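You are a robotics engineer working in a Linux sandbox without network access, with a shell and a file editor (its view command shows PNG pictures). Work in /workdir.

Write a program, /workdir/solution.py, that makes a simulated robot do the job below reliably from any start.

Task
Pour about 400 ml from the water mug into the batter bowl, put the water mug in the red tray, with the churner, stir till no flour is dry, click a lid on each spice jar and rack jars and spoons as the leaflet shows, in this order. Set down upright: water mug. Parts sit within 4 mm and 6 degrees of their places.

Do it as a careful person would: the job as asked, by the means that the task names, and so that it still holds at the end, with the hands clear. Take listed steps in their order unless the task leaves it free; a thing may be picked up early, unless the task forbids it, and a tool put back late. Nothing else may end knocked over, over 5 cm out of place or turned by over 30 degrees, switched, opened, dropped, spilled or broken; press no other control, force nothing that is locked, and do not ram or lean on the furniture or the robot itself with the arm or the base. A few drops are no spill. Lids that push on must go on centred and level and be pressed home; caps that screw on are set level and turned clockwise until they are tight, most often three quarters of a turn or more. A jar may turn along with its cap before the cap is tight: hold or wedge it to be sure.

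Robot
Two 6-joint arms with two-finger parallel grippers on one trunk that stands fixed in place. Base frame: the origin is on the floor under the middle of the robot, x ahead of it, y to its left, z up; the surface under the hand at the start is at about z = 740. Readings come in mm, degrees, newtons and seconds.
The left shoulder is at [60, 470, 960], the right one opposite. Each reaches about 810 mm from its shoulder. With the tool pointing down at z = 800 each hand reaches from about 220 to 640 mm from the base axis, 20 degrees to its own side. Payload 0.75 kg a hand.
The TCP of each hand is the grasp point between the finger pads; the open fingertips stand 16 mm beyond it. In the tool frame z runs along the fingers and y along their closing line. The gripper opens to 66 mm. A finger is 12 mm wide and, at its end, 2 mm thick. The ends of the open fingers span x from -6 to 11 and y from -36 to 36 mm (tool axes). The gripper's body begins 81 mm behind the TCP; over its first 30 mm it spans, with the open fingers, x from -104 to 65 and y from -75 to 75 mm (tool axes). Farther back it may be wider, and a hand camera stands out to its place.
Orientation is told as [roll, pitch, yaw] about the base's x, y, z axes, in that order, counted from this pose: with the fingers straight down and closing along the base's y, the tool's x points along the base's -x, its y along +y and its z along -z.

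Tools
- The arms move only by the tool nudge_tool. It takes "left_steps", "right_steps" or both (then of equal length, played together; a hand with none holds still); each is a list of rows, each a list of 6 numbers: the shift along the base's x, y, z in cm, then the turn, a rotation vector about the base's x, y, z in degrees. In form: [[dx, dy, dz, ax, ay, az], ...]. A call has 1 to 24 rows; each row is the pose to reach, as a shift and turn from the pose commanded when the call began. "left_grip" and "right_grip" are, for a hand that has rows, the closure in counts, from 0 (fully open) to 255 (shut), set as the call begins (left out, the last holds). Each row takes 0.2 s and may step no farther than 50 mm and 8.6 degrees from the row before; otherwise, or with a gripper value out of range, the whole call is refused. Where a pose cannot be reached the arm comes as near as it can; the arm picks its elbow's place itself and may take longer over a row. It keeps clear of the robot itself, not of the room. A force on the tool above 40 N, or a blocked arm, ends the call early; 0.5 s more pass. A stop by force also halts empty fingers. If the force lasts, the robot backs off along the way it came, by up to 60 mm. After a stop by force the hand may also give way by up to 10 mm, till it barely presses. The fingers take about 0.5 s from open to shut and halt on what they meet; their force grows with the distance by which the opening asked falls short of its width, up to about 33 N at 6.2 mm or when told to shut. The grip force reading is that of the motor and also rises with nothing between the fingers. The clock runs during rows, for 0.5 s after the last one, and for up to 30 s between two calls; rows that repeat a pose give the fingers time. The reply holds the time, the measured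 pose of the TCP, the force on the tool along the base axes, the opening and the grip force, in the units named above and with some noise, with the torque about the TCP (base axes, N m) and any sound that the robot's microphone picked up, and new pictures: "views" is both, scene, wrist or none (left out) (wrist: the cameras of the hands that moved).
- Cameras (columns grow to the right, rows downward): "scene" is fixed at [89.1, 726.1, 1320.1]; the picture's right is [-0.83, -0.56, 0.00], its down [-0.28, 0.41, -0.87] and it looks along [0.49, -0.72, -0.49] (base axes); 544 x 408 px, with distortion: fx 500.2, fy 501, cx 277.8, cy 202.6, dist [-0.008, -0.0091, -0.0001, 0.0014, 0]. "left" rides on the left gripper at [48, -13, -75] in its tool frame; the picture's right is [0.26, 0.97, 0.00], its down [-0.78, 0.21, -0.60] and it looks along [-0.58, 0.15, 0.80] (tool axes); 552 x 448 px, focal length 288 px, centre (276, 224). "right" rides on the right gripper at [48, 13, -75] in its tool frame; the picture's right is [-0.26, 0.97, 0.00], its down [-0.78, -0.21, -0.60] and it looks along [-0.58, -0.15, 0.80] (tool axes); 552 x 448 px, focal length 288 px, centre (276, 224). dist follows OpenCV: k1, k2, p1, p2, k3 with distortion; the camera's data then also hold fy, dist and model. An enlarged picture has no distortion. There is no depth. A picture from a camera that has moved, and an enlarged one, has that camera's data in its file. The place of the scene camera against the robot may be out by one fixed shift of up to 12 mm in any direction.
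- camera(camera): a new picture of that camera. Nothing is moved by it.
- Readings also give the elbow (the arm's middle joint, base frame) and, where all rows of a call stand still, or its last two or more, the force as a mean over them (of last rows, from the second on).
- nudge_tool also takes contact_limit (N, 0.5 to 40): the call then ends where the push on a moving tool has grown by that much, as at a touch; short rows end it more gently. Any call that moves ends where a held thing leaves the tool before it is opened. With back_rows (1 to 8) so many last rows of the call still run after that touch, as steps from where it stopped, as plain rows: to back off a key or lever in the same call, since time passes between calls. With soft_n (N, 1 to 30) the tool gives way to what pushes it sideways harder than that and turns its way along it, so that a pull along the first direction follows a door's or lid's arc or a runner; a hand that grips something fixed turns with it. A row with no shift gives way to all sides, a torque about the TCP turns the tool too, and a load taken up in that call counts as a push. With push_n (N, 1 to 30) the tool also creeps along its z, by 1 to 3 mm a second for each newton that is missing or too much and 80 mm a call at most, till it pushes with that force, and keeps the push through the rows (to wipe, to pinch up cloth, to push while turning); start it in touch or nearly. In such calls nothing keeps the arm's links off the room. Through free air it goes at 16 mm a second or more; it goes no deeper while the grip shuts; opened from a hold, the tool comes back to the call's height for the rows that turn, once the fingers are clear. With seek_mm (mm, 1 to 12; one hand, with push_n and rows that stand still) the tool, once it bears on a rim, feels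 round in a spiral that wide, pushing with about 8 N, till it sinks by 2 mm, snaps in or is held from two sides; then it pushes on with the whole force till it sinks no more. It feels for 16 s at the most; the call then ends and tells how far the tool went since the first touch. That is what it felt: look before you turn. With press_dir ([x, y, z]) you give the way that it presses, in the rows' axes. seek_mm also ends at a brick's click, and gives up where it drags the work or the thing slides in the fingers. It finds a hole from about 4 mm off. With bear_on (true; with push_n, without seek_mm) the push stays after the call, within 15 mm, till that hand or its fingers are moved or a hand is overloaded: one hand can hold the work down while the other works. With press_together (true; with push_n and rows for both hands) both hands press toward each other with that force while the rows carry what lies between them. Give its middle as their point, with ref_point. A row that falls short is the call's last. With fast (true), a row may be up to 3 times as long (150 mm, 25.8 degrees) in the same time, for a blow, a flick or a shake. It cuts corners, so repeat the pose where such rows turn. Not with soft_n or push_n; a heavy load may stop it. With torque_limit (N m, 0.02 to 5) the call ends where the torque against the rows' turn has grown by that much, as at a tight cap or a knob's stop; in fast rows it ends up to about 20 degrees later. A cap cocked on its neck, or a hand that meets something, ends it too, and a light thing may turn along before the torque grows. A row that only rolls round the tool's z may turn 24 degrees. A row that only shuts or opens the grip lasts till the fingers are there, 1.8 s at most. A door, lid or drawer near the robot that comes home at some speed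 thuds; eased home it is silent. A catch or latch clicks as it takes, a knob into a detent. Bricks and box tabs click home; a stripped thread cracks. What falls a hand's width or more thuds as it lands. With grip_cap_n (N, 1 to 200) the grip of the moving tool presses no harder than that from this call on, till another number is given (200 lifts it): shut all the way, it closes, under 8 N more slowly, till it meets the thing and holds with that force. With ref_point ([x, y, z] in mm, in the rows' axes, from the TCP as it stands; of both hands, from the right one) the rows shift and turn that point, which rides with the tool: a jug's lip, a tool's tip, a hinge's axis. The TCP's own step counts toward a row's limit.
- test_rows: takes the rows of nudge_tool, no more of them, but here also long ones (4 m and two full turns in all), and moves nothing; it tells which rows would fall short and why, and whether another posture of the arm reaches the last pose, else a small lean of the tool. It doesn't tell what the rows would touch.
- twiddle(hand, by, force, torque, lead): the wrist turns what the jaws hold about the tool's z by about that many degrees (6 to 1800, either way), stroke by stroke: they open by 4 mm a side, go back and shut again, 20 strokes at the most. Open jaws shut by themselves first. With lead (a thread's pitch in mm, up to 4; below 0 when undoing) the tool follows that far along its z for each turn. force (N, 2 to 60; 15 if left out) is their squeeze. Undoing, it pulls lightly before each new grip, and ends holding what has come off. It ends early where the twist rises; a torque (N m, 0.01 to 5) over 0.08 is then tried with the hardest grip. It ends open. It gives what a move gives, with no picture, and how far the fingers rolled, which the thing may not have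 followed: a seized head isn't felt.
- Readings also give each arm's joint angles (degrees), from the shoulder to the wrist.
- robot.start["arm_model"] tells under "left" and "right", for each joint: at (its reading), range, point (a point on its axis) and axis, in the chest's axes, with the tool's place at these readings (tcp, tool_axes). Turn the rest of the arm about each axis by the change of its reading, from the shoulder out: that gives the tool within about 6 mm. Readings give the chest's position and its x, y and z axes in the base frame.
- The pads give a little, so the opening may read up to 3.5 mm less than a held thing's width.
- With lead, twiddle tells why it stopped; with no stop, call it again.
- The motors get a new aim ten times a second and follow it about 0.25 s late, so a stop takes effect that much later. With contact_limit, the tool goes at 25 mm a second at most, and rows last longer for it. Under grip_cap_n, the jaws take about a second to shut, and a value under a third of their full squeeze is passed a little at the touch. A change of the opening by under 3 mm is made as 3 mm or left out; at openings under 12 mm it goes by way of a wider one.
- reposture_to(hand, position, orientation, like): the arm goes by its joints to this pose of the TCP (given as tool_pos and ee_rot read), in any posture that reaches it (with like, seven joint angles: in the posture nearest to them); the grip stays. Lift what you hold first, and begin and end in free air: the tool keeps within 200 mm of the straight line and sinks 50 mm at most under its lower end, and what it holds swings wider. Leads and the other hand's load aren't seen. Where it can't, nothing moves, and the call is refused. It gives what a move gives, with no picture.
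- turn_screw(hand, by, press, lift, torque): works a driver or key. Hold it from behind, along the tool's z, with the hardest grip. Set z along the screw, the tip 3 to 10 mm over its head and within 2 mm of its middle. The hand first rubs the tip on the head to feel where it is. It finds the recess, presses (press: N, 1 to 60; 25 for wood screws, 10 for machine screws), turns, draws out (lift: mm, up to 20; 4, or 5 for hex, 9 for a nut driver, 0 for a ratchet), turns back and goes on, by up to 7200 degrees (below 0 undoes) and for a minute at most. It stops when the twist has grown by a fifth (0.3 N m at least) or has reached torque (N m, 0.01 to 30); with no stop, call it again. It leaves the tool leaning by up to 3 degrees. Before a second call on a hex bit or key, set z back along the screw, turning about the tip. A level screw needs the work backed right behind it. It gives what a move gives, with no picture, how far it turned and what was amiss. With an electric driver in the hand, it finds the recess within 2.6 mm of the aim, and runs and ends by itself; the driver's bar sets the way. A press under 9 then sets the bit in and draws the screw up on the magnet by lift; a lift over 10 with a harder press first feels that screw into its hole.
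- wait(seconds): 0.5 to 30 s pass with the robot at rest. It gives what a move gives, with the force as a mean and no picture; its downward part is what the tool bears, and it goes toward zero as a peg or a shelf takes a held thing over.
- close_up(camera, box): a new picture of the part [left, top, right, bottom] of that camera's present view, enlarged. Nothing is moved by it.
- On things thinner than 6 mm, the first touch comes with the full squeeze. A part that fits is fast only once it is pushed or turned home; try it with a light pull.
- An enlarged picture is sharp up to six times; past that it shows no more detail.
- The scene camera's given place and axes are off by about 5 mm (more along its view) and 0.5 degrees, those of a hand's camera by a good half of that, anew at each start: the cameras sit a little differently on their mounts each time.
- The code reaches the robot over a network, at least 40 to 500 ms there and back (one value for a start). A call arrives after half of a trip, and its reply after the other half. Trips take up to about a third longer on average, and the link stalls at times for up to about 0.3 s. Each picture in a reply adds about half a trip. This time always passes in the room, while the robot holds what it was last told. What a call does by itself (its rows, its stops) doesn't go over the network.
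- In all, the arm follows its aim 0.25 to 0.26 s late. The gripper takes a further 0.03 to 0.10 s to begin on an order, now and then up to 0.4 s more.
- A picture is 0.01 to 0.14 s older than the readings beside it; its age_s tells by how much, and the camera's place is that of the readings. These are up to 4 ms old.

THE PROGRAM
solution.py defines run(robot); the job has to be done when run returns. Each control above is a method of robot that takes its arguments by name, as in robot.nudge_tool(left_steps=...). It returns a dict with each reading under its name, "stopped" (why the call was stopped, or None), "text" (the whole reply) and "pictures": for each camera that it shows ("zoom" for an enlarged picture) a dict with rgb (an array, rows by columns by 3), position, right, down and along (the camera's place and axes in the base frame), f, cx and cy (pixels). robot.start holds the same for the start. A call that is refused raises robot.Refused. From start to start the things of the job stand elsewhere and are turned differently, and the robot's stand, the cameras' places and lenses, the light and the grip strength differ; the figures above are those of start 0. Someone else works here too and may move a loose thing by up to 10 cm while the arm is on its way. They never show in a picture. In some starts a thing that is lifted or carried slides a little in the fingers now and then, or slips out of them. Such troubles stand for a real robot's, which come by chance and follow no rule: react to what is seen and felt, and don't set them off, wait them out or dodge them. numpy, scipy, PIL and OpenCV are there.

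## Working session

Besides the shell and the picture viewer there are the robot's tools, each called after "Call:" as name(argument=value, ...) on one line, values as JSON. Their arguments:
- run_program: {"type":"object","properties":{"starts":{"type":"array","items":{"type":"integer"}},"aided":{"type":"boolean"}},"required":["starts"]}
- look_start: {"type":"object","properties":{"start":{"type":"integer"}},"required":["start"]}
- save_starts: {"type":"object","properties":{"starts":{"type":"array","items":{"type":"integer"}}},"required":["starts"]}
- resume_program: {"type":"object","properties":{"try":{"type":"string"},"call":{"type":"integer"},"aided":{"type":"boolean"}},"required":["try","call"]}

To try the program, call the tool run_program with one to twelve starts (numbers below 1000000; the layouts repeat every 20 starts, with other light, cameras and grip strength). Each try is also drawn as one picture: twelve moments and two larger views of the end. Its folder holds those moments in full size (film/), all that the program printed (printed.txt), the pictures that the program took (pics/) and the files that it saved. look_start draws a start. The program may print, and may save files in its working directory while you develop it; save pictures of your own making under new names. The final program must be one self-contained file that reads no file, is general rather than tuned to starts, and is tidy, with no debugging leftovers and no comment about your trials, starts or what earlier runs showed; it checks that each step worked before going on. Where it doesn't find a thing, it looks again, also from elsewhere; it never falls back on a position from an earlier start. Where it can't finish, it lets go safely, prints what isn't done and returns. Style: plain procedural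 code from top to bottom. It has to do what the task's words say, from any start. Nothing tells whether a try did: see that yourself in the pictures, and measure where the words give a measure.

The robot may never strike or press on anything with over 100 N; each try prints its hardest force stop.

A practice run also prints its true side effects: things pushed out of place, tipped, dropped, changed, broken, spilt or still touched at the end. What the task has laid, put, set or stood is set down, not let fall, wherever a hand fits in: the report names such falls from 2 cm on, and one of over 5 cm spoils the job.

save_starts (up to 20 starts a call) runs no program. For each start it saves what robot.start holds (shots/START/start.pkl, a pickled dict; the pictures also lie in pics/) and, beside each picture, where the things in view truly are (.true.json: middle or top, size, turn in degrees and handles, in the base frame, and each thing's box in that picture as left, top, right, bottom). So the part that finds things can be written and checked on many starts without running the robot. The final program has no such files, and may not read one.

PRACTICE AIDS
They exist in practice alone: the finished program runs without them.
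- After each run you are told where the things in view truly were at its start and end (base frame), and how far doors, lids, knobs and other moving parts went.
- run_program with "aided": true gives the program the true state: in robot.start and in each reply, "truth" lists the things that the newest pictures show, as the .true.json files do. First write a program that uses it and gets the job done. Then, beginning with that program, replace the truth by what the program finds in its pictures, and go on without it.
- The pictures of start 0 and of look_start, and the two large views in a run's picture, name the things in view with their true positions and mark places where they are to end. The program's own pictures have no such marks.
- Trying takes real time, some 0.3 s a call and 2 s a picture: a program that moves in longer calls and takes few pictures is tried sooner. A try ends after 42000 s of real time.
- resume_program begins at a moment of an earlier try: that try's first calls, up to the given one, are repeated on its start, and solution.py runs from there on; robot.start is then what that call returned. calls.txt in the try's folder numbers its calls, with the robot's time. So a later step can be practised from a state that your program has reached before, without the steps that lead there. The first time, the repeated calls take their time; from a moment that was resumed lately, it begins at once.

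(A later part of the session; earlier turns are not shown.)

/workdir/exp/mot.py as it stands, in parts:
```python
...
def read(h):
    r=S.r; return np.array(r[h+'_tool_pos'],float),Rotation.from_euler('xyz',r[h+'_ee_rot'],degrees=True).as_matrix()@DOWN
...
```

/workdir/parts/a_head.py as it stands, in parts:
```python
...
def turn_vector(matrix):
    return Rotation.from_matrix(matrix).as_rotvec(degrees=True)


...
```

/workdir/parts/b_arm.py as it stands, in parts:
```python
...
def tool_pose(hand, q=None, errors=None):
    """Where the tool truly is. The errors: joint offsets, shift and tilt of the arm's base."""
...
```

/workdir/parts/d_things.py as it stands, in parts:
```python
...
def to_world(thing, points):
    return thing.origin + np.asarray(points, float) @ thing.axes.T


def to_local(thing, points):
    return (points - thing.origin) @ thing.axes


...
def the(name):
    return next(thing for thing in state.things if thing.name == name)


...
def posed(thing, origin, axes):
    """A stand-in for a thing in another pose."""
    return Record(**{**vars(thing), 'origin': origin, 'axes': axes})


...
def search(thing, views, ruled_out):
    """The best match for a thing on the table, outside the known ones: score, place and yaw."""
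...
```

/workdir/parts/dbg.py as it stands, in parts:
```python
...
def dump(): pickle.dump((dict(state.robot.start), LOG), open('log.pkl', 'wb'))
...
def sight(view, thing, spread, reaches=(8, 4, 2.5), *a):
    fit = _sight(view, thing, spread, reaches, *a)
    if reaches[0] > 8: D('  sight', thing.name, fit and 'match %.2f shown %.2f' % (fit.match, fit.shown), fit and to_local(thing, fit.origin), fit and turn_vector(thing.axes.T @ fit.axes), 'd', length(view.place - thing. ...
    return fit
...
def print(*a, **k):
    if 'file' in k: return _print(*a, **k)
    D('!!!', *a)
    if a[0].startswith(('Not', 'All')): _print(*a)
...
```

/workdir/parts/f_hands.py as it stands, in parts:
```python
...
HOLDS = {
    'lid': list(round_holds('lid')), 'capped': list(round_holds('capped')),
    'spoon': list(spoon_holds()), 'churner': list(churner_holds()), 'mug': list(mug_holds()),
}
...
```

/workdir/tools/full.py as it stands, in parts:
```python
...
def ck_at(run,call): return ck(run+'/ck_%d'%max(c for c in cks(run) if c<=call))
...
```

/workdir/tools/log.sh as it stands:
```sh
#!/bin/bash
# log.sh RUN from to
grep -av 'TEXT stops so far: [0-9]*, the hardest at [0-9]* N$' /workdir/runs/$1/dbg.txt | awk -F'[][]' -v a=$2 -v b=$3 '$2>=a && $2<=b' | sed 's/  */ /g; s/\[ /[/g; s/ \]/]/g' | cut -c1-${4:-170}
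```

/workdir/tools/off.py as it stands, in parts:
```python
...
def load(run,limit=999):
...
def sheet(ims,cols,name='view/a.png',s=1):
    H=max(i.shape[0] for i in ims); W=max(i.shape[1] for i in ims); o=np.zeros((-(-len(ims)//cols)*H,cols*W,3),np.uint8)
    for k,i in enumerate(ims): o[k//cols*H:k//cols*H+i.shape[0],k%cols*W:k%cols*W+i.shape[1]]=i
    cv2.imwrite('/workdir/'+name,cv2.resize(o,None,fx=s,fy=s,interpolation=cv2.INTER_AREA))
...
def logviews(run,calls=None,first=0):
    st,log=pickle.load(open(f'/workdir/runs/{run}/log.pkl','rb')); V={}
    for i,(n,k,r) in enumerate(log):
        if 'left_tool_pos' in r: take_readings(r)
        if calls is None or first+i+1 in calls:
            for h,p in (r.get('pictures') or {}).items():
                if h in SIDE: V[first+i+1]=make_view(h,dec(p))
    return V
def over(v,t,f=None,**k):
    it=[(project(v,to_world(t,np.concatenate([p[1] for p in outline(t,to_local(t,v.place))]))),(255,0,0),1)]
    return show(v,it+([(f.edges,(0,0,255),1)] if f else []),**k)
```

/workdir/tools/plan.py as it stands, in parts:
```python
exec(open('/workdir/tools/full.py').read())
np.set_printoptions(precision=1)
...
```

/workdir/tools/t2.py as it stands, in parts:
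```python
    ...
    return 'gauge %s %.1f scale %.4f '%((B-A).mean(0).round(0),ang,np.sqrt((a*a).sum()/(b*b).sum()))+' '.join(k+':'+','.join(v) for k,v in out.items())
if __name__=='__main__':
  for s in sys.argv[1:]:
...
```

```bash
cd /workdir && tools/log.sh 026_start62 650 837 150 | grep -v "sight\|====="; tools/log.sh 026_start78 570 690 150 | grep -v "sight\|====="
```

```text
[656] gap 18.9 off [0.1 -0.1 1.3] [3.7 0.9 0.4]
[661] seen rack [681.4 -233.2] -81.7 TRUE [674.0, -235.0, 754.0] yaw -82.0 tilt 0 z [740.0, 768.0]
[661] PUT spoon 1 r tilt20 sw-6 c1.1 r652
[667] lower 9 -0.5 [0.1 -0.3 15.1 -0.1 0.3] -> [2.5 1.3 -4.2 -0.6 -0.4] [-6. -2.3 4.5]
[674] lower 9 -0.5 [0.2 0.5 14.8 -0. -0.2] -> [0.4 1.3 -0.5 0. 0.1] [0. -0.3 2.6]
[678] seen spoon 1 [703. -306.3] -170.4 TRUE [695.0, -309.0, 772.0] yaw -171.0 tilt 1 z [754.0, 790.0]
[678] !!! While trying to rack spoon 1: spoon 1 is off the middle of its slot.
[679] GRIP spoon 1 r tilt20 sw-4 c2.6 r663
[682] seen spoon 1 [703.1 -306.2] -170.4 TRUE [695.0, -309.0, 772.0] yaw -171.0 tilt 1 z [754.0, 790.0]
[688] gap 20.4 off [2. -0.1 -0.2] [5.9 1.2 1.7]
[693] seen rack [681.8 -232.9] -81.6 TRUE [674.0, -235.0, 754.0] yaw -82.0 tilt 0 z [740.0, 768.0]
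[693] PUT spoon 1 r tilt20 sw-6 c0.9 r653
[700] lower 9 -0.5 [0.1 -0.6 14.5 -0.1 0.1] -> [-1.1 -0. 2. 0.3 -0.] [-0.1 -0.3 2.6]
[704] seen spoon 1 [696.4 -306.] -171.4 TRUE [688.0, -308.0, 772.0] yaw -171.0 tilt 1 z [753.0, 790.0]
[704] !!! While trying to rack spoon 1: spoon 1 is off the middle of its slot.
[705] GRIP spoon 1 r tilt20 sw-5 c2.3 r657
[708] seen spoon 1 [695.8 -306.1] -171.4 TRUE [688.0, -308.0, 772.0] yaw -171.0 tilt 1 z [753.0, 790.0]
[714] gap 19.6 off [2. -0.1 1.2] [-8.8 -1.8 1.6]
[718] seen rack [681.5 -233.2] -81.7 TRUE [674.0, -235.0, 754.0] yaw -82.0 tilt 0 z [740.0, 768.0]
[718] PUT spoon 1 r tilt20 sw-6 c1.1 r652
[724] lower 9 -0.5 [-0.1 0.7 15.5 -0.4 0.2] -> [0.7 0.7 -1.4 -0.3 -0.2] [-3.5 -1.1 4.8]
[728] seen spoon 1 [695.7 -311.2] -164.4 TRUE [688.0, -313.0, 772.0] yaw -165.0 tilt 1 z [753.0, 790.0]
[728] !!! While trying to rack spoon 1: spoon 1 is off the middle of its slot.
[729] GRIP spoon 1 r tilt20 sw1 c0.0 r655
[732] seen spoon 1 [695.6 -311.4] -164.7 TRUE [688.0, -313.0, 772.0] yaw -165.0 tilt 1 z [753.0, 790.0]
[739] gap 17.0 off [-6.1 0. -2.1] [4.1 0.9 2.2]
[743] seen rack [681.5 -233.] -81.7 TRUE [674.0, -235.0, 754.0] yaw -82.0 tilt 0 z [740.0, 768.0]
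[743] PUT spoon 1 r tilt20 sw-6 c1.0 r653
[754] lower 9 -0.5 [0.4 0.1 15.7 -0.2 0.3] -> [0.2 0.5 0. 0.2 -0.2] [-1.6 0.1 1.7]
[758] seen spoon 1 [692.9 -306.1] -170.6 TRUE [685.0, -308.0, 772.0] yaw -171.0 tilt 1 z [754.0, 790.0]
[758] GRIP spoon 2 r tilt20 sw98 c1.0 r552
[761] seen spoon 2 [608.7 -541.7] -91.0 TRUE [599.0, -542.0, 758.0] yaw -91.0 tilt 1 z [739.0, 776.0]
[767] gap 17.4 off [-1.2 -0.1 -3.2] [-0.7 0. 2.1]
[772] seen rack [681.6 -233.2] -81.7 TRUE [674.0, -235.0, 754.0] yaw -82.0 tilt 0 z [740.0, 768.0]
[772] PUT spoon 2 r tilt20 sw-1 c0.8 r649
[778] lower 9 -0.5 [-0.2 -0.4 13.1 -0.2 0.] -> [-0. 0.8 -0.1 0. -0.1] [0.5 -0.2 3.4]
[782] seen spoon 2 [704.1 -356.6] -177.5 TRUE [696.0, -359.0, 772.0] yaw -178.0 tilt 1 z [753.0, 790.0]
[782] !!! While trying to rack spoon 2: spoon 2 is off the middle of its slot.
[783] GRIP spoon 2 r tilt20 sw-7 c0.4 r654
[786] seen spoon 2 [703.8 -356.7] -177.3 TRUE [696.0, -359.0, 772.0] yaw -178.0 tilt 1 z [753.0, 790.0]
[792] gap 19.6 off [2.6 0.2 0.] [-7.1 -2.8 1.5]
[795] seen rack [681.7 -233.3] -81.7 TRUE [674.0, -235.0, 754.0] yaw -82.0 tilt 0 z [740.0, 768.0]
[795] PUT spoon 2 r tilt20 sw-1 c0.7 r649
[802] lower 9 -0.5 [0.4 0.3 13.3 -0.1 -0.] -> [0.4 -1.1 -0.5 0. 0.1] [-5.3 -2. 3.4]
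[806] seen spoon 2 [708.2 -356.6] -173.6 TRUE [701.0, -359.0, 772.0] yaw -173.0 tilt 1 z [753.0, 790.0]
[806] !!! While trying to rack spoon 2: spoon 2 is off the middle of its slot.
[807] GRIP spoon 2 r tilt20 sw-3 c0.0 r658
[810] seen spoon 2 [708.3 -356.7] -173.4 TRUE [701.0, -359.0, 772.0] yaw -173.0 tilt 1 z [753.0, 790.0]
[819] gap 18.9 off [-0.6 -0.1 1.3] [6. 0.8 0.3]
[822] seen rack [681.9 -233.2] -81.7 TRUE [674.0, -235.0, 754.0] yaw -82.0 tilt 0 z [740.0, 768.0]
[822] PUT spoon 2 r tilt20 sw-1 c0.6 r649
[829] lower 9 -0.5 [-0.2 -0.2 15.4 -0.1 0.] -> [0.1 -0.1 -0.6 0. 0.] [0.5 0.2 2.3]
[833] seen spoon 2 [699.4 -360.5] -170.8 TRUE [691.0, -363.0, 772.0] yaw -172.0 tilt 1 z [754.0, 790.0]
[837] !!! All done.
[837] END sim 1380.6 cpu 68.6
[570] lower 6.0 -2 [-1.7 0. 6.9 1.2 -0.1] -> [0.6 -0.4 4.1 -0.3 -0.1] [5.3 2.9 -2.6]
[574] seen coriander [618. -198.3] 42.1 TRUE [614.0, -198.0, 783.0] yaw -164.0 tilt 0 z [754.0, 812.0]
[574] GRIP spoon 1 r tilt20 sw95 c1.0 r546
[577] seen spoon 1 [606.8 -452.4] -84.0 TRUE [603.0, -452.0, 758.0] yaw -84.0 tilt 1 z [739.0, 776.0]
[583] gap 17.2 off [-1.3 -0.1 -3.9] [0.3 -0.3 1.4]
[588] seen rack [644.5 -187.4] -86.2 TRUE [641.0, -187.0, 754.0] yaw -86.0 tilt 0 z [740.0, 768.0]
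[588] PUT spoon 1 r tilt20 sw-15 c1.1 r625
[595] lower 9 -0.5 [-0.7 0.4 13.8 0.1 -0.1] -> [2.6 0.8 -2. -0.5 -0.1] [-7.9 -4.2 3.7]
[601] lower 9 -0.5 [-0.7 -0.3 15. 0.2 0.1] -> [0.1 0.1 -0.1 -0.1 -0.2] [1.7 0.3 2.1]
[605] seen spoon 1 [655. -262.6] -175.0 TRUE [652.0, -262.0, 772.0] yaw -175.0 tilt 1 z [753.0, 790.0]
[605] !!! While trying to rack spoon 1: spoon 1 is off the middle of its slot.
[606] GRIP spoon 1 r tilt20 sw-14 c1.4 r630
[609] seen spoon 1 [655.2 -262.5] -175.0 TRUE [652.0, -262.0, 772.0] yaw -175.0 tilt 1 z [753.0, 790.0]
[615] gap 19.5 off [1.4 0.1 0.4] [-6.2 -3.2 1.6]
[619] seen rack [644.5 -187.3] -86.3 TRUE [641.0, -187.0, 754.0] yaw -86.0 tilt 0 z [740.0, 768.0]
[619] PUT spoon 1 r tilt20 sw-15 c1.1 r625
[625] lower 9 -0.5 [0.5 0.3 15.5 0.1 -0.3] -> [-2.9 -2.1 2.4 0.6 0.5] [-3.2 -0.8 2.3]
[630] lower 9 -0.5 [-0.5 -0.3 13.1 -0. 0.2] -> [1.3 1.2 -1.2 -0.3 0.1] [-5.3 -2. 3.2]
[636] lower 9 -0.5 [-0.5 -0. 14.8 0.2 0.1] -> [0.8 0.1 -0.9 -0.1 0.] [-0.7 -0.6 2.7]
[640] seen spoon 1 [650. -258.9] 179.3 TRUE [647.0, -259.0, 772.0] yaw 180.0 tilt 1 z [754.0, 790.0]
[640] !!! While trying to rack spoon 1: spoon 1 is off the middle of its slot.
[641] GRIP spoon 1 r tilt30 sw-20 c5.9 r626
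[644] seen spoon 1 [650.4 -259.2] 179.7 TRUE [647.0, -259.0, 772.0] yaw 180.0 tilt 1 z [754.0, 790.0]
[650] gap 18.5 off [1.4 0. -0.3] [-2.5 -2.1 2.1]
[654] seen rack [644.6 -187.5] -86.3 TRUE [641.0, -187.0, 754.0] yaw -86.0 tilt 0 z [740.0, 768.0]
[654] PUT spoon 1 r tilt30 sw-15 c3.1 r625
[660] lower 9 -0.5 [-0.1 0.6 15.6 0. -0.1] -> [-0.8 0.2 -0.5 0.1 -0.4] [-5. -3. 2.3]
[664] seen spoon 1 [652.8 -261.7] -174.6 TRUE [650.0, -261.0, 772.0] yaw -174.0 tilt 1 z [753.0, 790.0]
[664] !!! While trying to rack spoon 1: spoon 1 is off the middle of its slot.
[665] GRIP spoon 1 r tilt20 sw-13 c1.1 r628
[668] seen spoon 1 [652.9 -261.1] -174.7 TRUE [650.0, -261.0, 772.0] yaw -174.0 tilt 1 z [753.0, 790.0]
[674] gap 20.5 off [1.3 -0.1 0.3] [-2. -0.7 2.3]
[677] seen rack [644.6 -187.6] -86.2 TRUE [641.0, -187.0, 754.0] yaw -86.0 tilt 0 z [740.0, 768.0]
[677] PUT spoon 1 r tilt20 sw-15 c1.1 r625
[685] lower 9 -0.5 [-0.8 0.6 14. 0. -0.1] -> [0.3 0.1 -0.5 0.3 0.3] [0.3 0.6 3.7]
[689] seen spoon 1 [649.9 -262.8] -174.9 TRUE [647.0, -262.0, 772.0] yaw -175.0 tilt 1 z [753.0, 790.0]
[689] PUSH spoon 2 12 [24.8 36.8 15.] [10.8 -46.7 15.] TRUE [692.0, -431.0, 758.0] yaw -103.0 tilt 1 z [739.0, 776.0]
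```

```bash
cd /workdir && cat > /tmp/s2.py <<'EOF'
import re,glob,sys,numpy as np
np.set_printoptions(precision=1,suppress=True,linewidth=200)
def arr(s): return np.array([float(x) for x in s.split()])
for f in sorted(sum([glob.glob('/workdir/runs/%s*/dbg.txt'%a) for a in sys.argv[1:]],[])):
    L=open(f).read().split('\n'); cur=None
    for i,l in enumerate(L):
        m=re.match(r'\[(\d+)\] GRIP spoon (\d) (.*)',l)
        if m: cur=dict(n=m[1],pick=m[3],low=[],seen=[],put=None)
        elif 'GRIP' in l: cur=None
        if not cur: continue
        m=re.search(r'gap (\S+) off \[(.*?)\]',l)
        if m: cur['gap']=m[1]; cur['off']=arr(m[2])
        m=re.search(r'seen rack \[(.*?)\] (\S+)',l)
        if m: rack=(arr(m[1]),float(m[2]))
        m=re.search(r'PUT spoon \d (.*)',l)
        if m: cur['put']=m[1]
        m=re.search(r'lower .*-> \[(.*?)\]',l)
        if m: cur['low'].append(arr(m[1]))
        m=re.search(r'seen spoon \d \[(.*?)\] (\S+).* z \[(\d+)',l)
        if m and cur['put'] and int(m[3])>745:
            a=np.radians(rack[1]); R=np.array([[np.cos(a),-np.sin(a)],[np.sin(a),np.cos(a)]]); p=(arr(m[1])-rack[0])@R; p[0]-=74.5 if p[0]<100 else 128
            print(f.split('start')[1][:3].strip('/'),cur['n'],'R' if cur['z']>745 else 'T',' '.join(cur['pick'].split()[1::3]),cur['put'].split()[2],'gap',cur['gap'],cur['off'][::2],'n',len(cur['low']),'zmin %.1f'%min(x[2] for x in cur['low']),cur['low'][-1][:3],'miss x %.1f y %.1f yaw %.1f'%(-p[1],p[0],(float(m[2])-rack[1]+90+180)%360-180)); cur=None
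        elif m and not cur['put']: cur['z']=int(m[3])
EOF
python /tmp/s2.py 026; cp /tmp/s2.py tools/spoons.py; grep -n "FINGER =" -A4 parts/c_view.py
```

```text
60 652 T tilt20 r612 sw-11 gap 19.5 [ 1.3 -0.4] n 1 zmin -0.8 [ 1.7  0.  -0.8] miss x -0.2 y 0.5 yaw 1.3
60 722 T tilt10 r584 sw-6 gap 22.0 [ 3.5 -0.3] n 1 zmin -0.4 [ 1.1 -0.7 -0.4] miss x 0.6 y 0.0 yaw 1.3
61 522 T tilt0 r377 sw-15 gap 18.6 [-2.  -1.5] n 1 zmin 0.3 [-0.9 -0.3  0.3] miss x -0.3 y 0.1 yaw -0.3
61 548 T tilt0 r508 sw-10 gap 19.2 [-1.  -1.7] n 1 zmin -0.0 [ 1.2 -0.4 -0. ] miss x 0.6 y 0.0 yaw -0.6
62 644 T tilt20 r352 sw-6 gap 18.9 [0.1 1.3] n 2 zmin -4.2 [ 0.4  1.3 -0.5] miss x -10.8 y 1.0 yaw 1.3
62 679 R tilt20 r663 sw-6 gap 20.4 [ 2.  -0.2] n 1 zmin 2.0 [-1.1 -0.   2. ] miss x -3.8 y -0.1 yaw 0.2
62 705 R tilt20 r657 sw-6 gap 19.6 [2.  1.2] n 1 zmin -1.4 [ 0.7  0.7 -1.4] miss x -2.8 y 4.7 yaw 7.3
62 729 R tilt20 r655 sw-6 gap 17.0 [-6.1 -2.1] n 1 zmin 0.0 [0.2 0.5 0. ] miss x -0.7 y -0.5 yaw 1.1
62 758 T tilt20 r552 sw-1 gap 17.4 [-1.2 -3.2] n 1 zmin -0.1 [-0.   0.8 -0.1] miss x -4.5 y -2.6 yaw -5.8
62 783 R tilt20 r654 sw-1 gap 19.6 [2.6 0. ] n 1 zmin -0.5 [ 0.4 -1.1 -0.5] miss x -8.4 y -2.2 yaw -1.9
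62 807 R tilt20 r658 sw-1 gap 18.9 [-0.6  1.3] n 1 zmin -0.6 [ 0.1 -0.1 -0.6] miss x 1.1 y 0.5 yaw 0.9
63 832 T tilt20 r516 sw-17 gap 18.6 [0.9 0.2] n 1 zmin -1.7 [ 0.5 -0.2 -1.7] miss x -1.2 y -0.4 yaw 0.4
63 876 T tilt20 r634 sw-12 gap 18.4 [ 2.6 -0.2] n 1 zmin 1.3 [-1.  -0.4  1.3] miss x -4.5 y 3.0 yaw 6.9
63 902 R tilt10 r617 sw-12 gap 18.6 [0.9 1.5] n 1 zmin 0.5 [-0.3 -0.8  0.5] miss x -1.8 y -1.5 yaw -0.5
66 654 T tilt20 r582 sw-13 gap 20.1 [0.4 2.1] n 1 zmin 1.0 [-0.1  0.3  1. ] miss x 0.9 y 1.2 yaw -0.7
66 708 T tilt30 r672 sw-8 gap 19.8 [ 0.4 -0.8] n 1 zmin -0.2 [-0.5 -0.4 -0.2] miss x -0.9 y -0.4 yaw -0.1
69 553 T tilt20 r538 sw-18 gap 16.9 [-1.3 -4.2] n 1 zmin -0.9 [ 0.7 -0.5 -0.9] miss x -1.3 y -1.9 yaw 0.0
69 596 T tilt30 r680 sw-13 gap 18.8 [-0.3 -0.3] n 1 zmin -0.8 [ 0.7  0.3 -0.8] miss x -0.4 y 0.4 yaw 1.0
71 634 T tilt10 r391 sw-19 gap 20.9 [ 1.6 -0.4] n 1 zmin 0.9 [-0.1  0.4  0.9] miss x 0.5 y 1.3 yaw 0.4
71 692 T tilt20 r642 sw-14 gap 19.2 [-0.4  0.7] n 1 zmin -0.7 [ 1.  -1.  -0.7] miss x 1.4 y -2.1 yaw 0.9
72 810 T tilt20 r473 sw-17 gap 19.2 [ 1.4 -1. ] n 1 zmin 1.8 [-1.4 -1.   1.8] miss x -3.0 y -0.2 yaw 2.8
72 838 R tilt20 r623 sw-17 gap 18.3 [-1.5  1.7] n 1 zmin -1.3 [-0.  -0.6 -1.3] miss x 0.1 y 0.7 yaw 0.7
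72 882 T tilt10 r603 sw-12 gap 19.2 [0.6 0.7] n 1 zmin -0.0 [ 1.   0.5 -0. ] miss x 0.7 y 1.0 yaw 0.5
75 631 T tilt20 r519 sw-26 gap 19.1 [-1.6 -0.8] n 3 zmin 0.0 [-0.3 -0.6  0.1] miss x 1.9 y 1.9 yaw 1.5
75 689 T tilt30 r683 sw-21 gap 18.2 [-2.9 -1.2] n 1 zmin -0.1 [ 0.7  0.5 -0.1] miss x -0.0 y -0.1 yaw 0.8
77 574 T tilt20 r419 sw-23 gap 19.2 [0.7 2. ] n 1 zmin -0.6 [-0.1 -0.  -0.6] miss x -0.7 y 2.2 yaw 3.7
77 634 T tilt20 r646 sw-18 gap 20.8 [1.6 0.1] n 1 zmin -0.3 [ 0.5  0.7 -0.3] miss x -0.6 y 2.1 yaw 0.9
78 574 T tilt20 r546 sw-15 gap 17.2 [-1.3 -3.9] n 2 zmin -2.0 [ 0.1  0.1 -0.1] miss x -5.5 y 1.2 yaw 1.2
78 606 R tilt20 r630 sw-15 gap 19.5 [1.4 0.4] n 3 zmin -1.2 [ 0.8  0.1 -0.9] miss x -0.9 y -2.7 yaw -4.4
78 641 R tilt30 r626 sw-15 gap 18.5 [ 1.4 -0.3] n 1 zmin -0.5 [-0.8  0.2 -0.5] miss x -3.4 y 0.1 yaw 1.7
78 665 R tilt20 r628 sw-15 gap 20.5 [1.3 0.3] n 1 zmin -0.5 [ 0.3  0.1 -0.5] miss x -0.3 y 0.9 yaw 1.3
78 705 T tilt10 r622 sw-10 gap 19.8 [-0.1 -1.2] n 1 zmin 0.2 [0.1 0.  0.2] miss x 0.5 y 0.2 yaw 2.1
79 589 T tilt20 r461 sw-2 gap 19.2 [-1.3  1.7] n 2 zmin -0.9 [ 0.   0.5 -0.9] miss x -2.0 y -1.9 yaw 1.0
79 624 T tilt20 r567 sw1 gap 18.9 [-0.8  3.2] n 1 zmin -1.6 [ 0.6  0.1 -1.6] miss x 0.1 y -2.1 yaw -0.7
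15:FINGER = np.array([[x, y, z] for z, half, inner, outer in ((16, 6, 0, 2), (-25, 13, 0, 18), (-62, 24, 1, 32))
16-                   for x in (-half, half) for y in (inner, outer)], float)
17-
18-
19-def camera_pose(view, errors=None):
```

```bash
cd /workdir && cat > /tmp/v.py <<'EOF'
exec(open('/workdir/tools/full.py').read())
import re
def cases(run):
    out=[];cur=None
    for l in open('/workdir/runs/%s/dbg.txt'%run):
        m=re.match(r'\[(\d+)\] GRIP spoon (\d) r tilt(\d+)',l)
        if m: cur=dict(run=run,n=int(m[1]),lean=int(m[3]))
        elif 'GRIP' in l: cur=None
        if not cur: continue
        m=re.search(r'gap (\S+) off \[(.*?)\]',l)
        if m: cur['off']=np.array(m[2].split(),float); cur['gap']=float(m[1])
        m=re.match(r'\[(\d+)\]\s+seen rack',l)
        if m: cur['pic']=int(m[1]); out.append(cur); cur=None
    return out
def held(c):
    ck_at(c['run'],c['n']); v=logviews(c['run'],[c['pic']])[c['pic']]
    hold=next(h for h in HOLDS['spoon'] if abs(np.degrees(np.arccos(-h.axes[2,2]))-c['lean'])<1)
    p,a=tool_pose('right',v.q); sp=the('spoon 1')
    return v,posed(sp,p+a@(c['off']-hold.axes.T@hold.point),a@hold.axes.T),hold
if __name__=='__main__':
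    ims=[]
    for c in cases('026_start62')+cases('026_start78')[:2]:
        v,t,h=held(c); im=over(v,t); cv2.putText(im,'%d'%c['n'],(5,440),0,1,(0,255,255),2); ims.append(im)
    sheet(ims,3,s=0.9)
EOF
python /tmp/v.py
```

```text
(no output)
```

View /workdir/view/a.png

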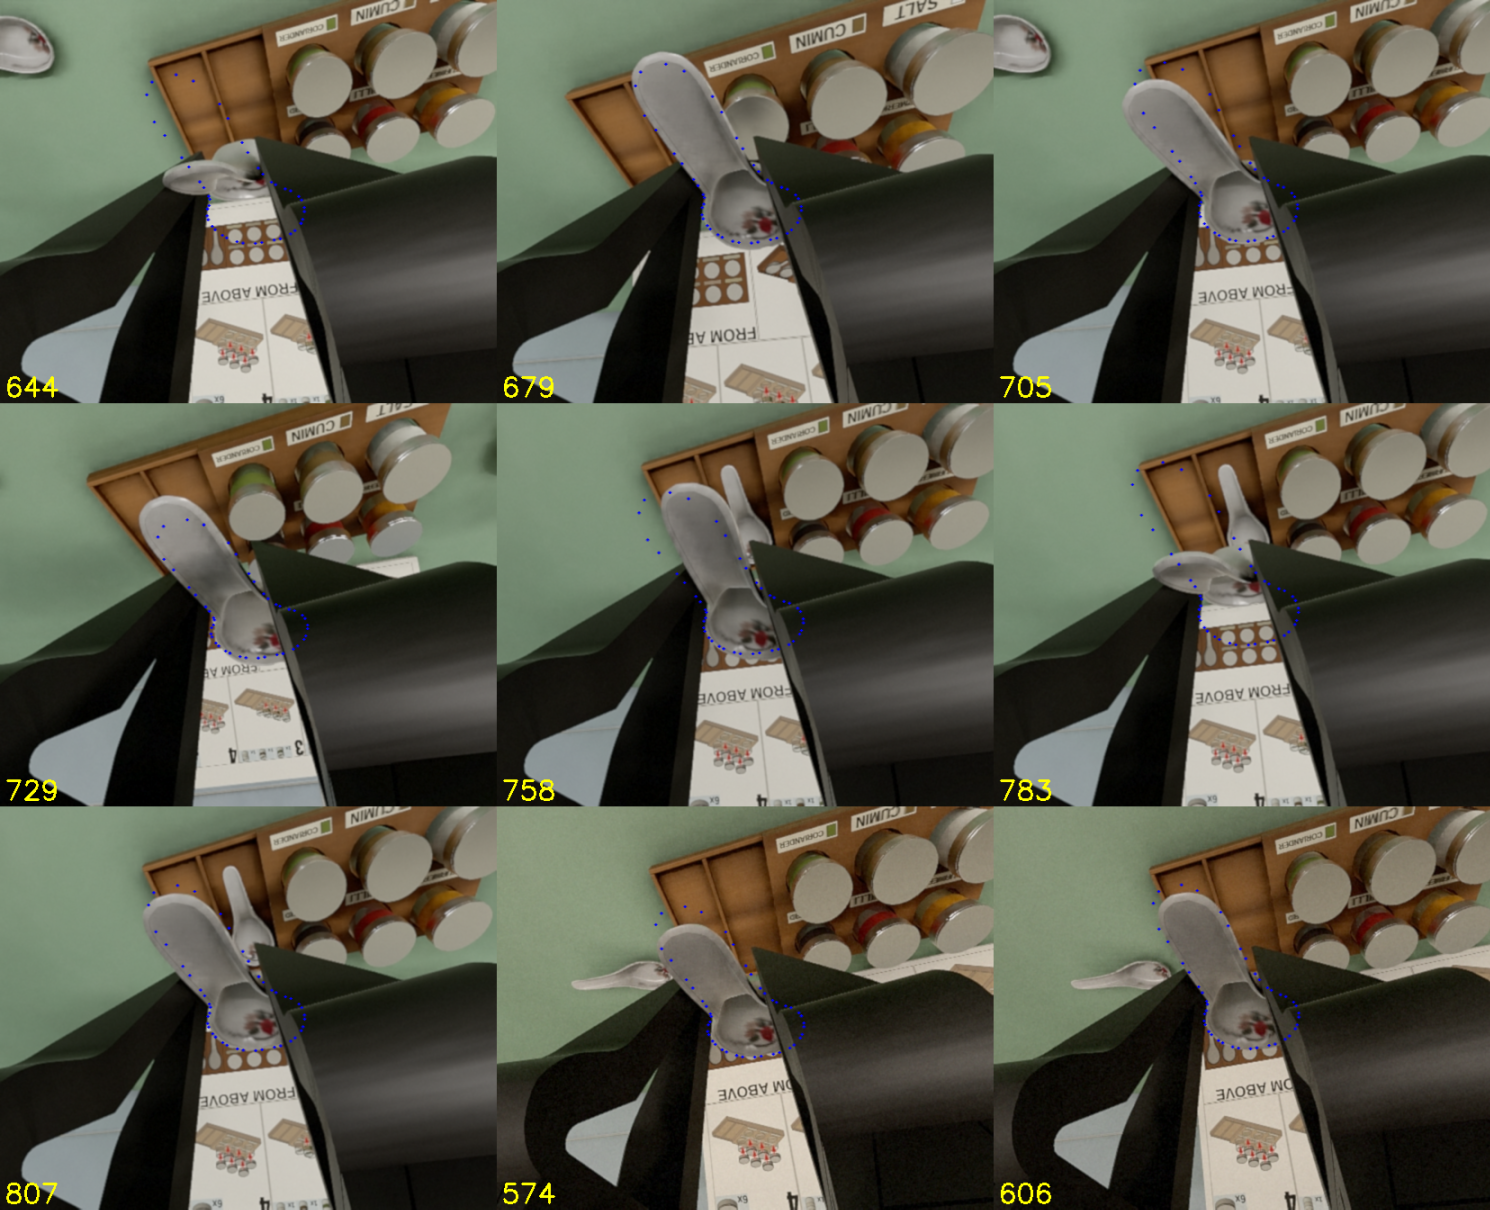

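```bash
cd /workdir && sed -n 1,125p parts/c_view.py; cat > /tmp/w.py <<'EOF'
exec(open('/tmp/v.py').read().split("if __name__")[0])
import subprocess
np.set_printoptions(precision=1,suppress=True)
M={tuple(l.split()[:2]):l.split('miss')[1].strip() for l in subprocess.run('python /workdir/tools/spoons.py 026',shell=True,capture_output=True,text=True).stdout.split('\n') if l}
data=[]
for run in sorted(glob.glob('/workdir/runs/026_*')):
    run=run.split('/')[-1]
    for c in cases(run):
        k=(run[-2:],str(c['n']))
        if k in M:
            v,t,h=held(c); data.append((k,M[k],v,t,h,dict(vars(state))))
pickle.dump(data,open('/tmp/held.pkl','wb'))
EOF
python /tmp/w.py
```

```text
# ---------------------------------------------------------------- pictures

# Colours as log(R/G), log(B/G) and log(G), each less the table's, then the spread in brightness.
COLOURS = {
    'turmeric': (0.47, -1.13, -0.1, 0.5), 'chilli': (1.1, -0.13, -0.93, 0.5), 'mustard': (0.35, 0.05, -1.1, 0.45),
    'salt': (0.17, 0.15, 0.28, 0.2), 'cumin': (0.37, -0.23, -0.48, 0.35), 'coriander': (0.07, -0.45, -0.27, 0.4),
    'steel': (0.19, 0.11, -0.1, 0.7), 'china': (0.19, 0.16, 0.0, 0.5), 'teak': (0.59, -0.45, -0.75, 0.7),
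    'mug': (0.19, 0.10, -0.8, 0.5), 'flour': (0.22, -0.04, 0.22, 0.3), 'wood': (0.54, -0.31, -0.45, 0.6),
    'rim': (0.19, 0.11, -0.3, 1.3), 'red': (1.28, -0.17, -1.1, 0.5), 'table': (0.0, 0.0, -0.1, 0.9),
}
GLINT = (0.19, 0.12, 0.3)
SPICES = ('turmeric', 'chilli', 'mustard', 'salt', 'cumin', 'coriander')
SEARCH_AREA = np.array([[180.0, -740.0], [850.0, 620.0]])
FINGER = np.array([[x, y, z] for z, half, inner, outer in ((16, 6, 0, 2), (-25, 13, 0, 18), (-62, 24, 1, 32))
                   for x in (-half, half) for y in (inner, outer)], float)


def camera_pose(view, errors=None):
    """Place and axes of a hand camera, its mounting error included."""
    arm = state.arms[view.hand]
    errors = arm.errors if errors is None else errors
    point, axes = tool_pose(view.hand, view.q, errors)
    return point + axes @ (arm.mount[0] + errors[11:14]), axes @ arm.mount[1] @ turn(errors[14:17])


def project(view, points):
    seen = (points - view.place) @ view.axes
    return seen[..., :2] / np.maximum(seen[..., 2:], 1) * view.f + view.centre


def back_project(view, pixels, height):
    rays = np.c_[(pixels - view.centre) / view.f, np.ones(len(pixels))] @ view.axes.T
    return view.place + rays * ((TABLE + height - view.place[2]) / np.minimum(rays[:, 2], -0.05))[:, None]


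def sample(image, pixels):
    grid = np.clip(pixels - 0.5, -10, 5000).astype(np.float32).reshape(len(pixels), -1, 2)
    values = cv2.remap(image, grid, None, cv2.INTER_LINEAR, borderMode=cv2.BORDER_CONSTANT)
    return values.reshape(pixels.shape[:-1] + image.shape[2:])


def hide(view, points, margin):
    """Leave the outline of these points out of a view's usable part."""
    hull = cv2.convexHull(np.clip(project(view, points), -5000, 5000).astype(np.int32))
    cv2.fillConvexPoly(view.free, hull, 0)
    cv2.polylines(view.free, [hull], True, 0, 2 * margin)


def finger_points(gap, side):
    return (FINGER + [0, gap / 2, 0]) * [1, side, 1]


def blank_view(hand, q, lens):
    """A hand camera's view without its picture; `free` marks the pixels that fingers and load leave."""
    arm = state.arms[hand]
    view = Record(hand=hand, q=q, f=lens['f'], centre=np.array([lens['cx'], lens['cy']]), sightings=[])
    view.place, view.axes = camera_pose(view)
    view.free = np.pad(np.ones(np.array(lens['rgb'].shape[:2]) - 6, np.float32), 3)
    point, axes = tool_pose(hand, q)
    for side in (-1, 1):
        hide(view, point + finger_points(arm.gap, side) @ axes.T, 10)
    view.past_fingers = view.free.copy()
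    for part in BULK[arm.load.kind] if arm.load else ():
        hide(view, point + to_world(arm.grasp, part_points(*part)) @ axes.T, 8)
    return view


def shows(view, points):
    return (sample(view.free, project(view, points)) > 0.99) & ((points - view.place) @ view.axes[:, 2] > 30)


def make_view(hand, picture):
    arm = state.arms[hand]
    axes = camera_axes(picture) @ arm.mount[1].T
    view = blank_view(hand, nominal_joints(hand, picture['position'] - axes @ arm.mount[0], axes, arm.q), picture)
    view.rgb = cv2.GaussianBlur(picture['rgb'].astype(np.float32), (0, 0), 0.6)
    logs = np.log(view.rgb + 4)
    view.colour = np.dstack([logs[..., 0] - logs[..., 1], logs[..., 2] - logs[..., 1], logs[..., 1]])
    spots = project(view, table_grid(8))
    seen = sample(view.colour, spots)[sample(view.free, spots) > 0.99]
    green = seen[(seen[:, 0] < -0.07) & (seen[:, 1] < -0.04) & (seen[:, 1] > -0.45) & (seen[:, 2] > 3.9)]
    if len(green) > 40:
        arm.table_colour = np.median(green, axis=0)
    view.colour -= arm.table_colour
    view.colour[view.rgb.min(2) > 225] = GLINT
    return view


def table_grid(step):
    return np.stack(np.meshgrid(*[np.arange(a, b, step) for a, b in SEARCH_AREA.T], [TABLE], indexing='ij'), -1)[:, :, 0]


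def likeness(colours, name):
    """How well colours match a named one, from 0 to 1."""
    a, b, brightness, spread = COLOURS[name]
    tolerance = 0.06 + 0.25 * np.hypot(a, b)
    return np.exp(-((colours[..., 0] - a) ** 2 + (colours[..., 1] - b) ** 2) / tolerance ** 2
                  - ((colours[..., 2] - brightness) / spread) ** 2 / 2).astype(np.float32)


# ------------------------------------------------------------- calibration

# Joint offsets, base shift, base tilt, camera shift and camera turn.
ERROR_SPREAD = np.array([0.7, 0.7, 0.7, 2, 2, 3, 6, 6, 6, 0.3, 0.3, 2, 2, 2, 0.3, 0.3, 0.3])


def camera_slopes(view):
    """How the camera shifts and turns (radians) with each of its arm's errors."""
    def change(errors):
        place, axes = camera_pose(view, errors)
        spin = axes @ view.axes.T
        return np.r_[place, spin[2, 1], spin[0, 2], spin[1, 0]]
    return slopes(change, state.arms[view.hand].errors, 0.01)[1]


def round_blobs(view):
    """The free-standing jar-sized patches of a view: middle pixel, height and colour number."""
    mask = ((view.colour[..., 0] > 0.1) | (view.colour[..., 1] < -0.3)) * view.free
    mask = cv2.morphologyEx(mask.astype(np.uint8), cv2.MORPH_OPEN, np.ones((3, 3)))
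    blobs = []
    for contour in cv2.findContours(mask, cv2.RETR_EXTERNAL, cv2.CHAIN_APPROX_NONE)[0]:
        pixels = contour[:, 0] + 0.5
        if cv2.contourArea(contour) < max(120, 0.85 * cv2.contourArea(cv2.convexHull(contour))) \
                or sample(view.free, pixels + 2 * unit(pixels - pixels.mean(0))).min() < 0.5:
```

```bash
cd /workdir && cat > /tmp/x.py <<'EOF'
exec(open('/workdir/tools/full.py').read())
np.set_printoptions(precision=1,suppress=True)
data=pickle.load(open('/tmp/held.pkl','rb')); ims=[]
for k,m,v,t,h,st in data:
    vars(state).update(st); v.free=v.past_fingers; pad=np.array([14,0,21.])
    fits=[sight(v,t,(4,1.5,2,2,6,4),r,pad) for r in ((14,8,5,3),(45,25,14,8,5,3))]
    f=max(filter(None,fits),key=lambda f:f.match,default=None)
    if not f: print(k,m,None); continue
    d=to_local(t,to_world(f,pad))-pad; r=turn_vector(t.axes.T@f.axes)
    print(*k,m,'| match %.2f %.2f shown %.2f'%(fits[0].match,fits[1].match,f.shown),d,r)
    ims.append(over(v,posed(t,f.origin,f.axes),f)[20:330,100:400]); cv2.putText(ims[-1],' '.join(k),(5,300),0,.8,(0,255,255),2)
sheet(ims[:20],5)
EOF
python /tmp/x.py
```

```text
60 652 x -0.2 y 0.5 yaw 1.3 | match 0.91 0.92 shown 0.27 [-0.4  1.6  4.9] [ 1.6  2.2 -0.4]
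60 722 x 0.6 y 0.0 yaw 1.3 | match 0.81 0.69 shown 0.36 [0.5 1.4 3.4] [ 0.4  1.9 -0. ]
61 522 x -0.3 y 0.1 yaw -0.3 | match 0.85 0.93 shown 0.32 [ 4.7  0.6 -2.3] [ 0.1 -9.  -3. ]
61 548 x 0.6 y 0.0 yaw -0.6 | match 0.60 0.64 shown 0.32 [ 3.6 -1.6  0.8] [ 0.5 -5.9 -0.9]
62 644 x -10.8 y 1.0 yaw 1.3 | match 0.25 0.18 shown 0.27 [-0.3  0.1  0.2] [ 0.1 -0.1  0.3]
62 679 x -3.8 y -0.1 yaw 0.2 | match 0.79 0.79 shown 0.32 [ 1.  -0.1  2.2] [ 0.8  3.4 -0.3]
62 705 x -2.8 y 4.7 yaw 7.3 | match 0.75 0.77 shown 0.30 [0.5 0.2 3.6] [ 1.7 -1.3  2.4]
('62', '729') x -0.7 y -0.5 yaw 1.1 None
('62', '758') x -4.5 y -2.6 yaw -5.8 NoneTraceback (most recent call last):
  File "/tmp/x.py", line 10, in <module>
    print(*k,m,'| match %.2f %.2f shown %.2f'%(fits[0].match,fits[1].match,f.shown),d,r)
                                                             ^^^^^^^^^^^^^
AttributeError: 'NoneType' object has no attribute 'match'
```

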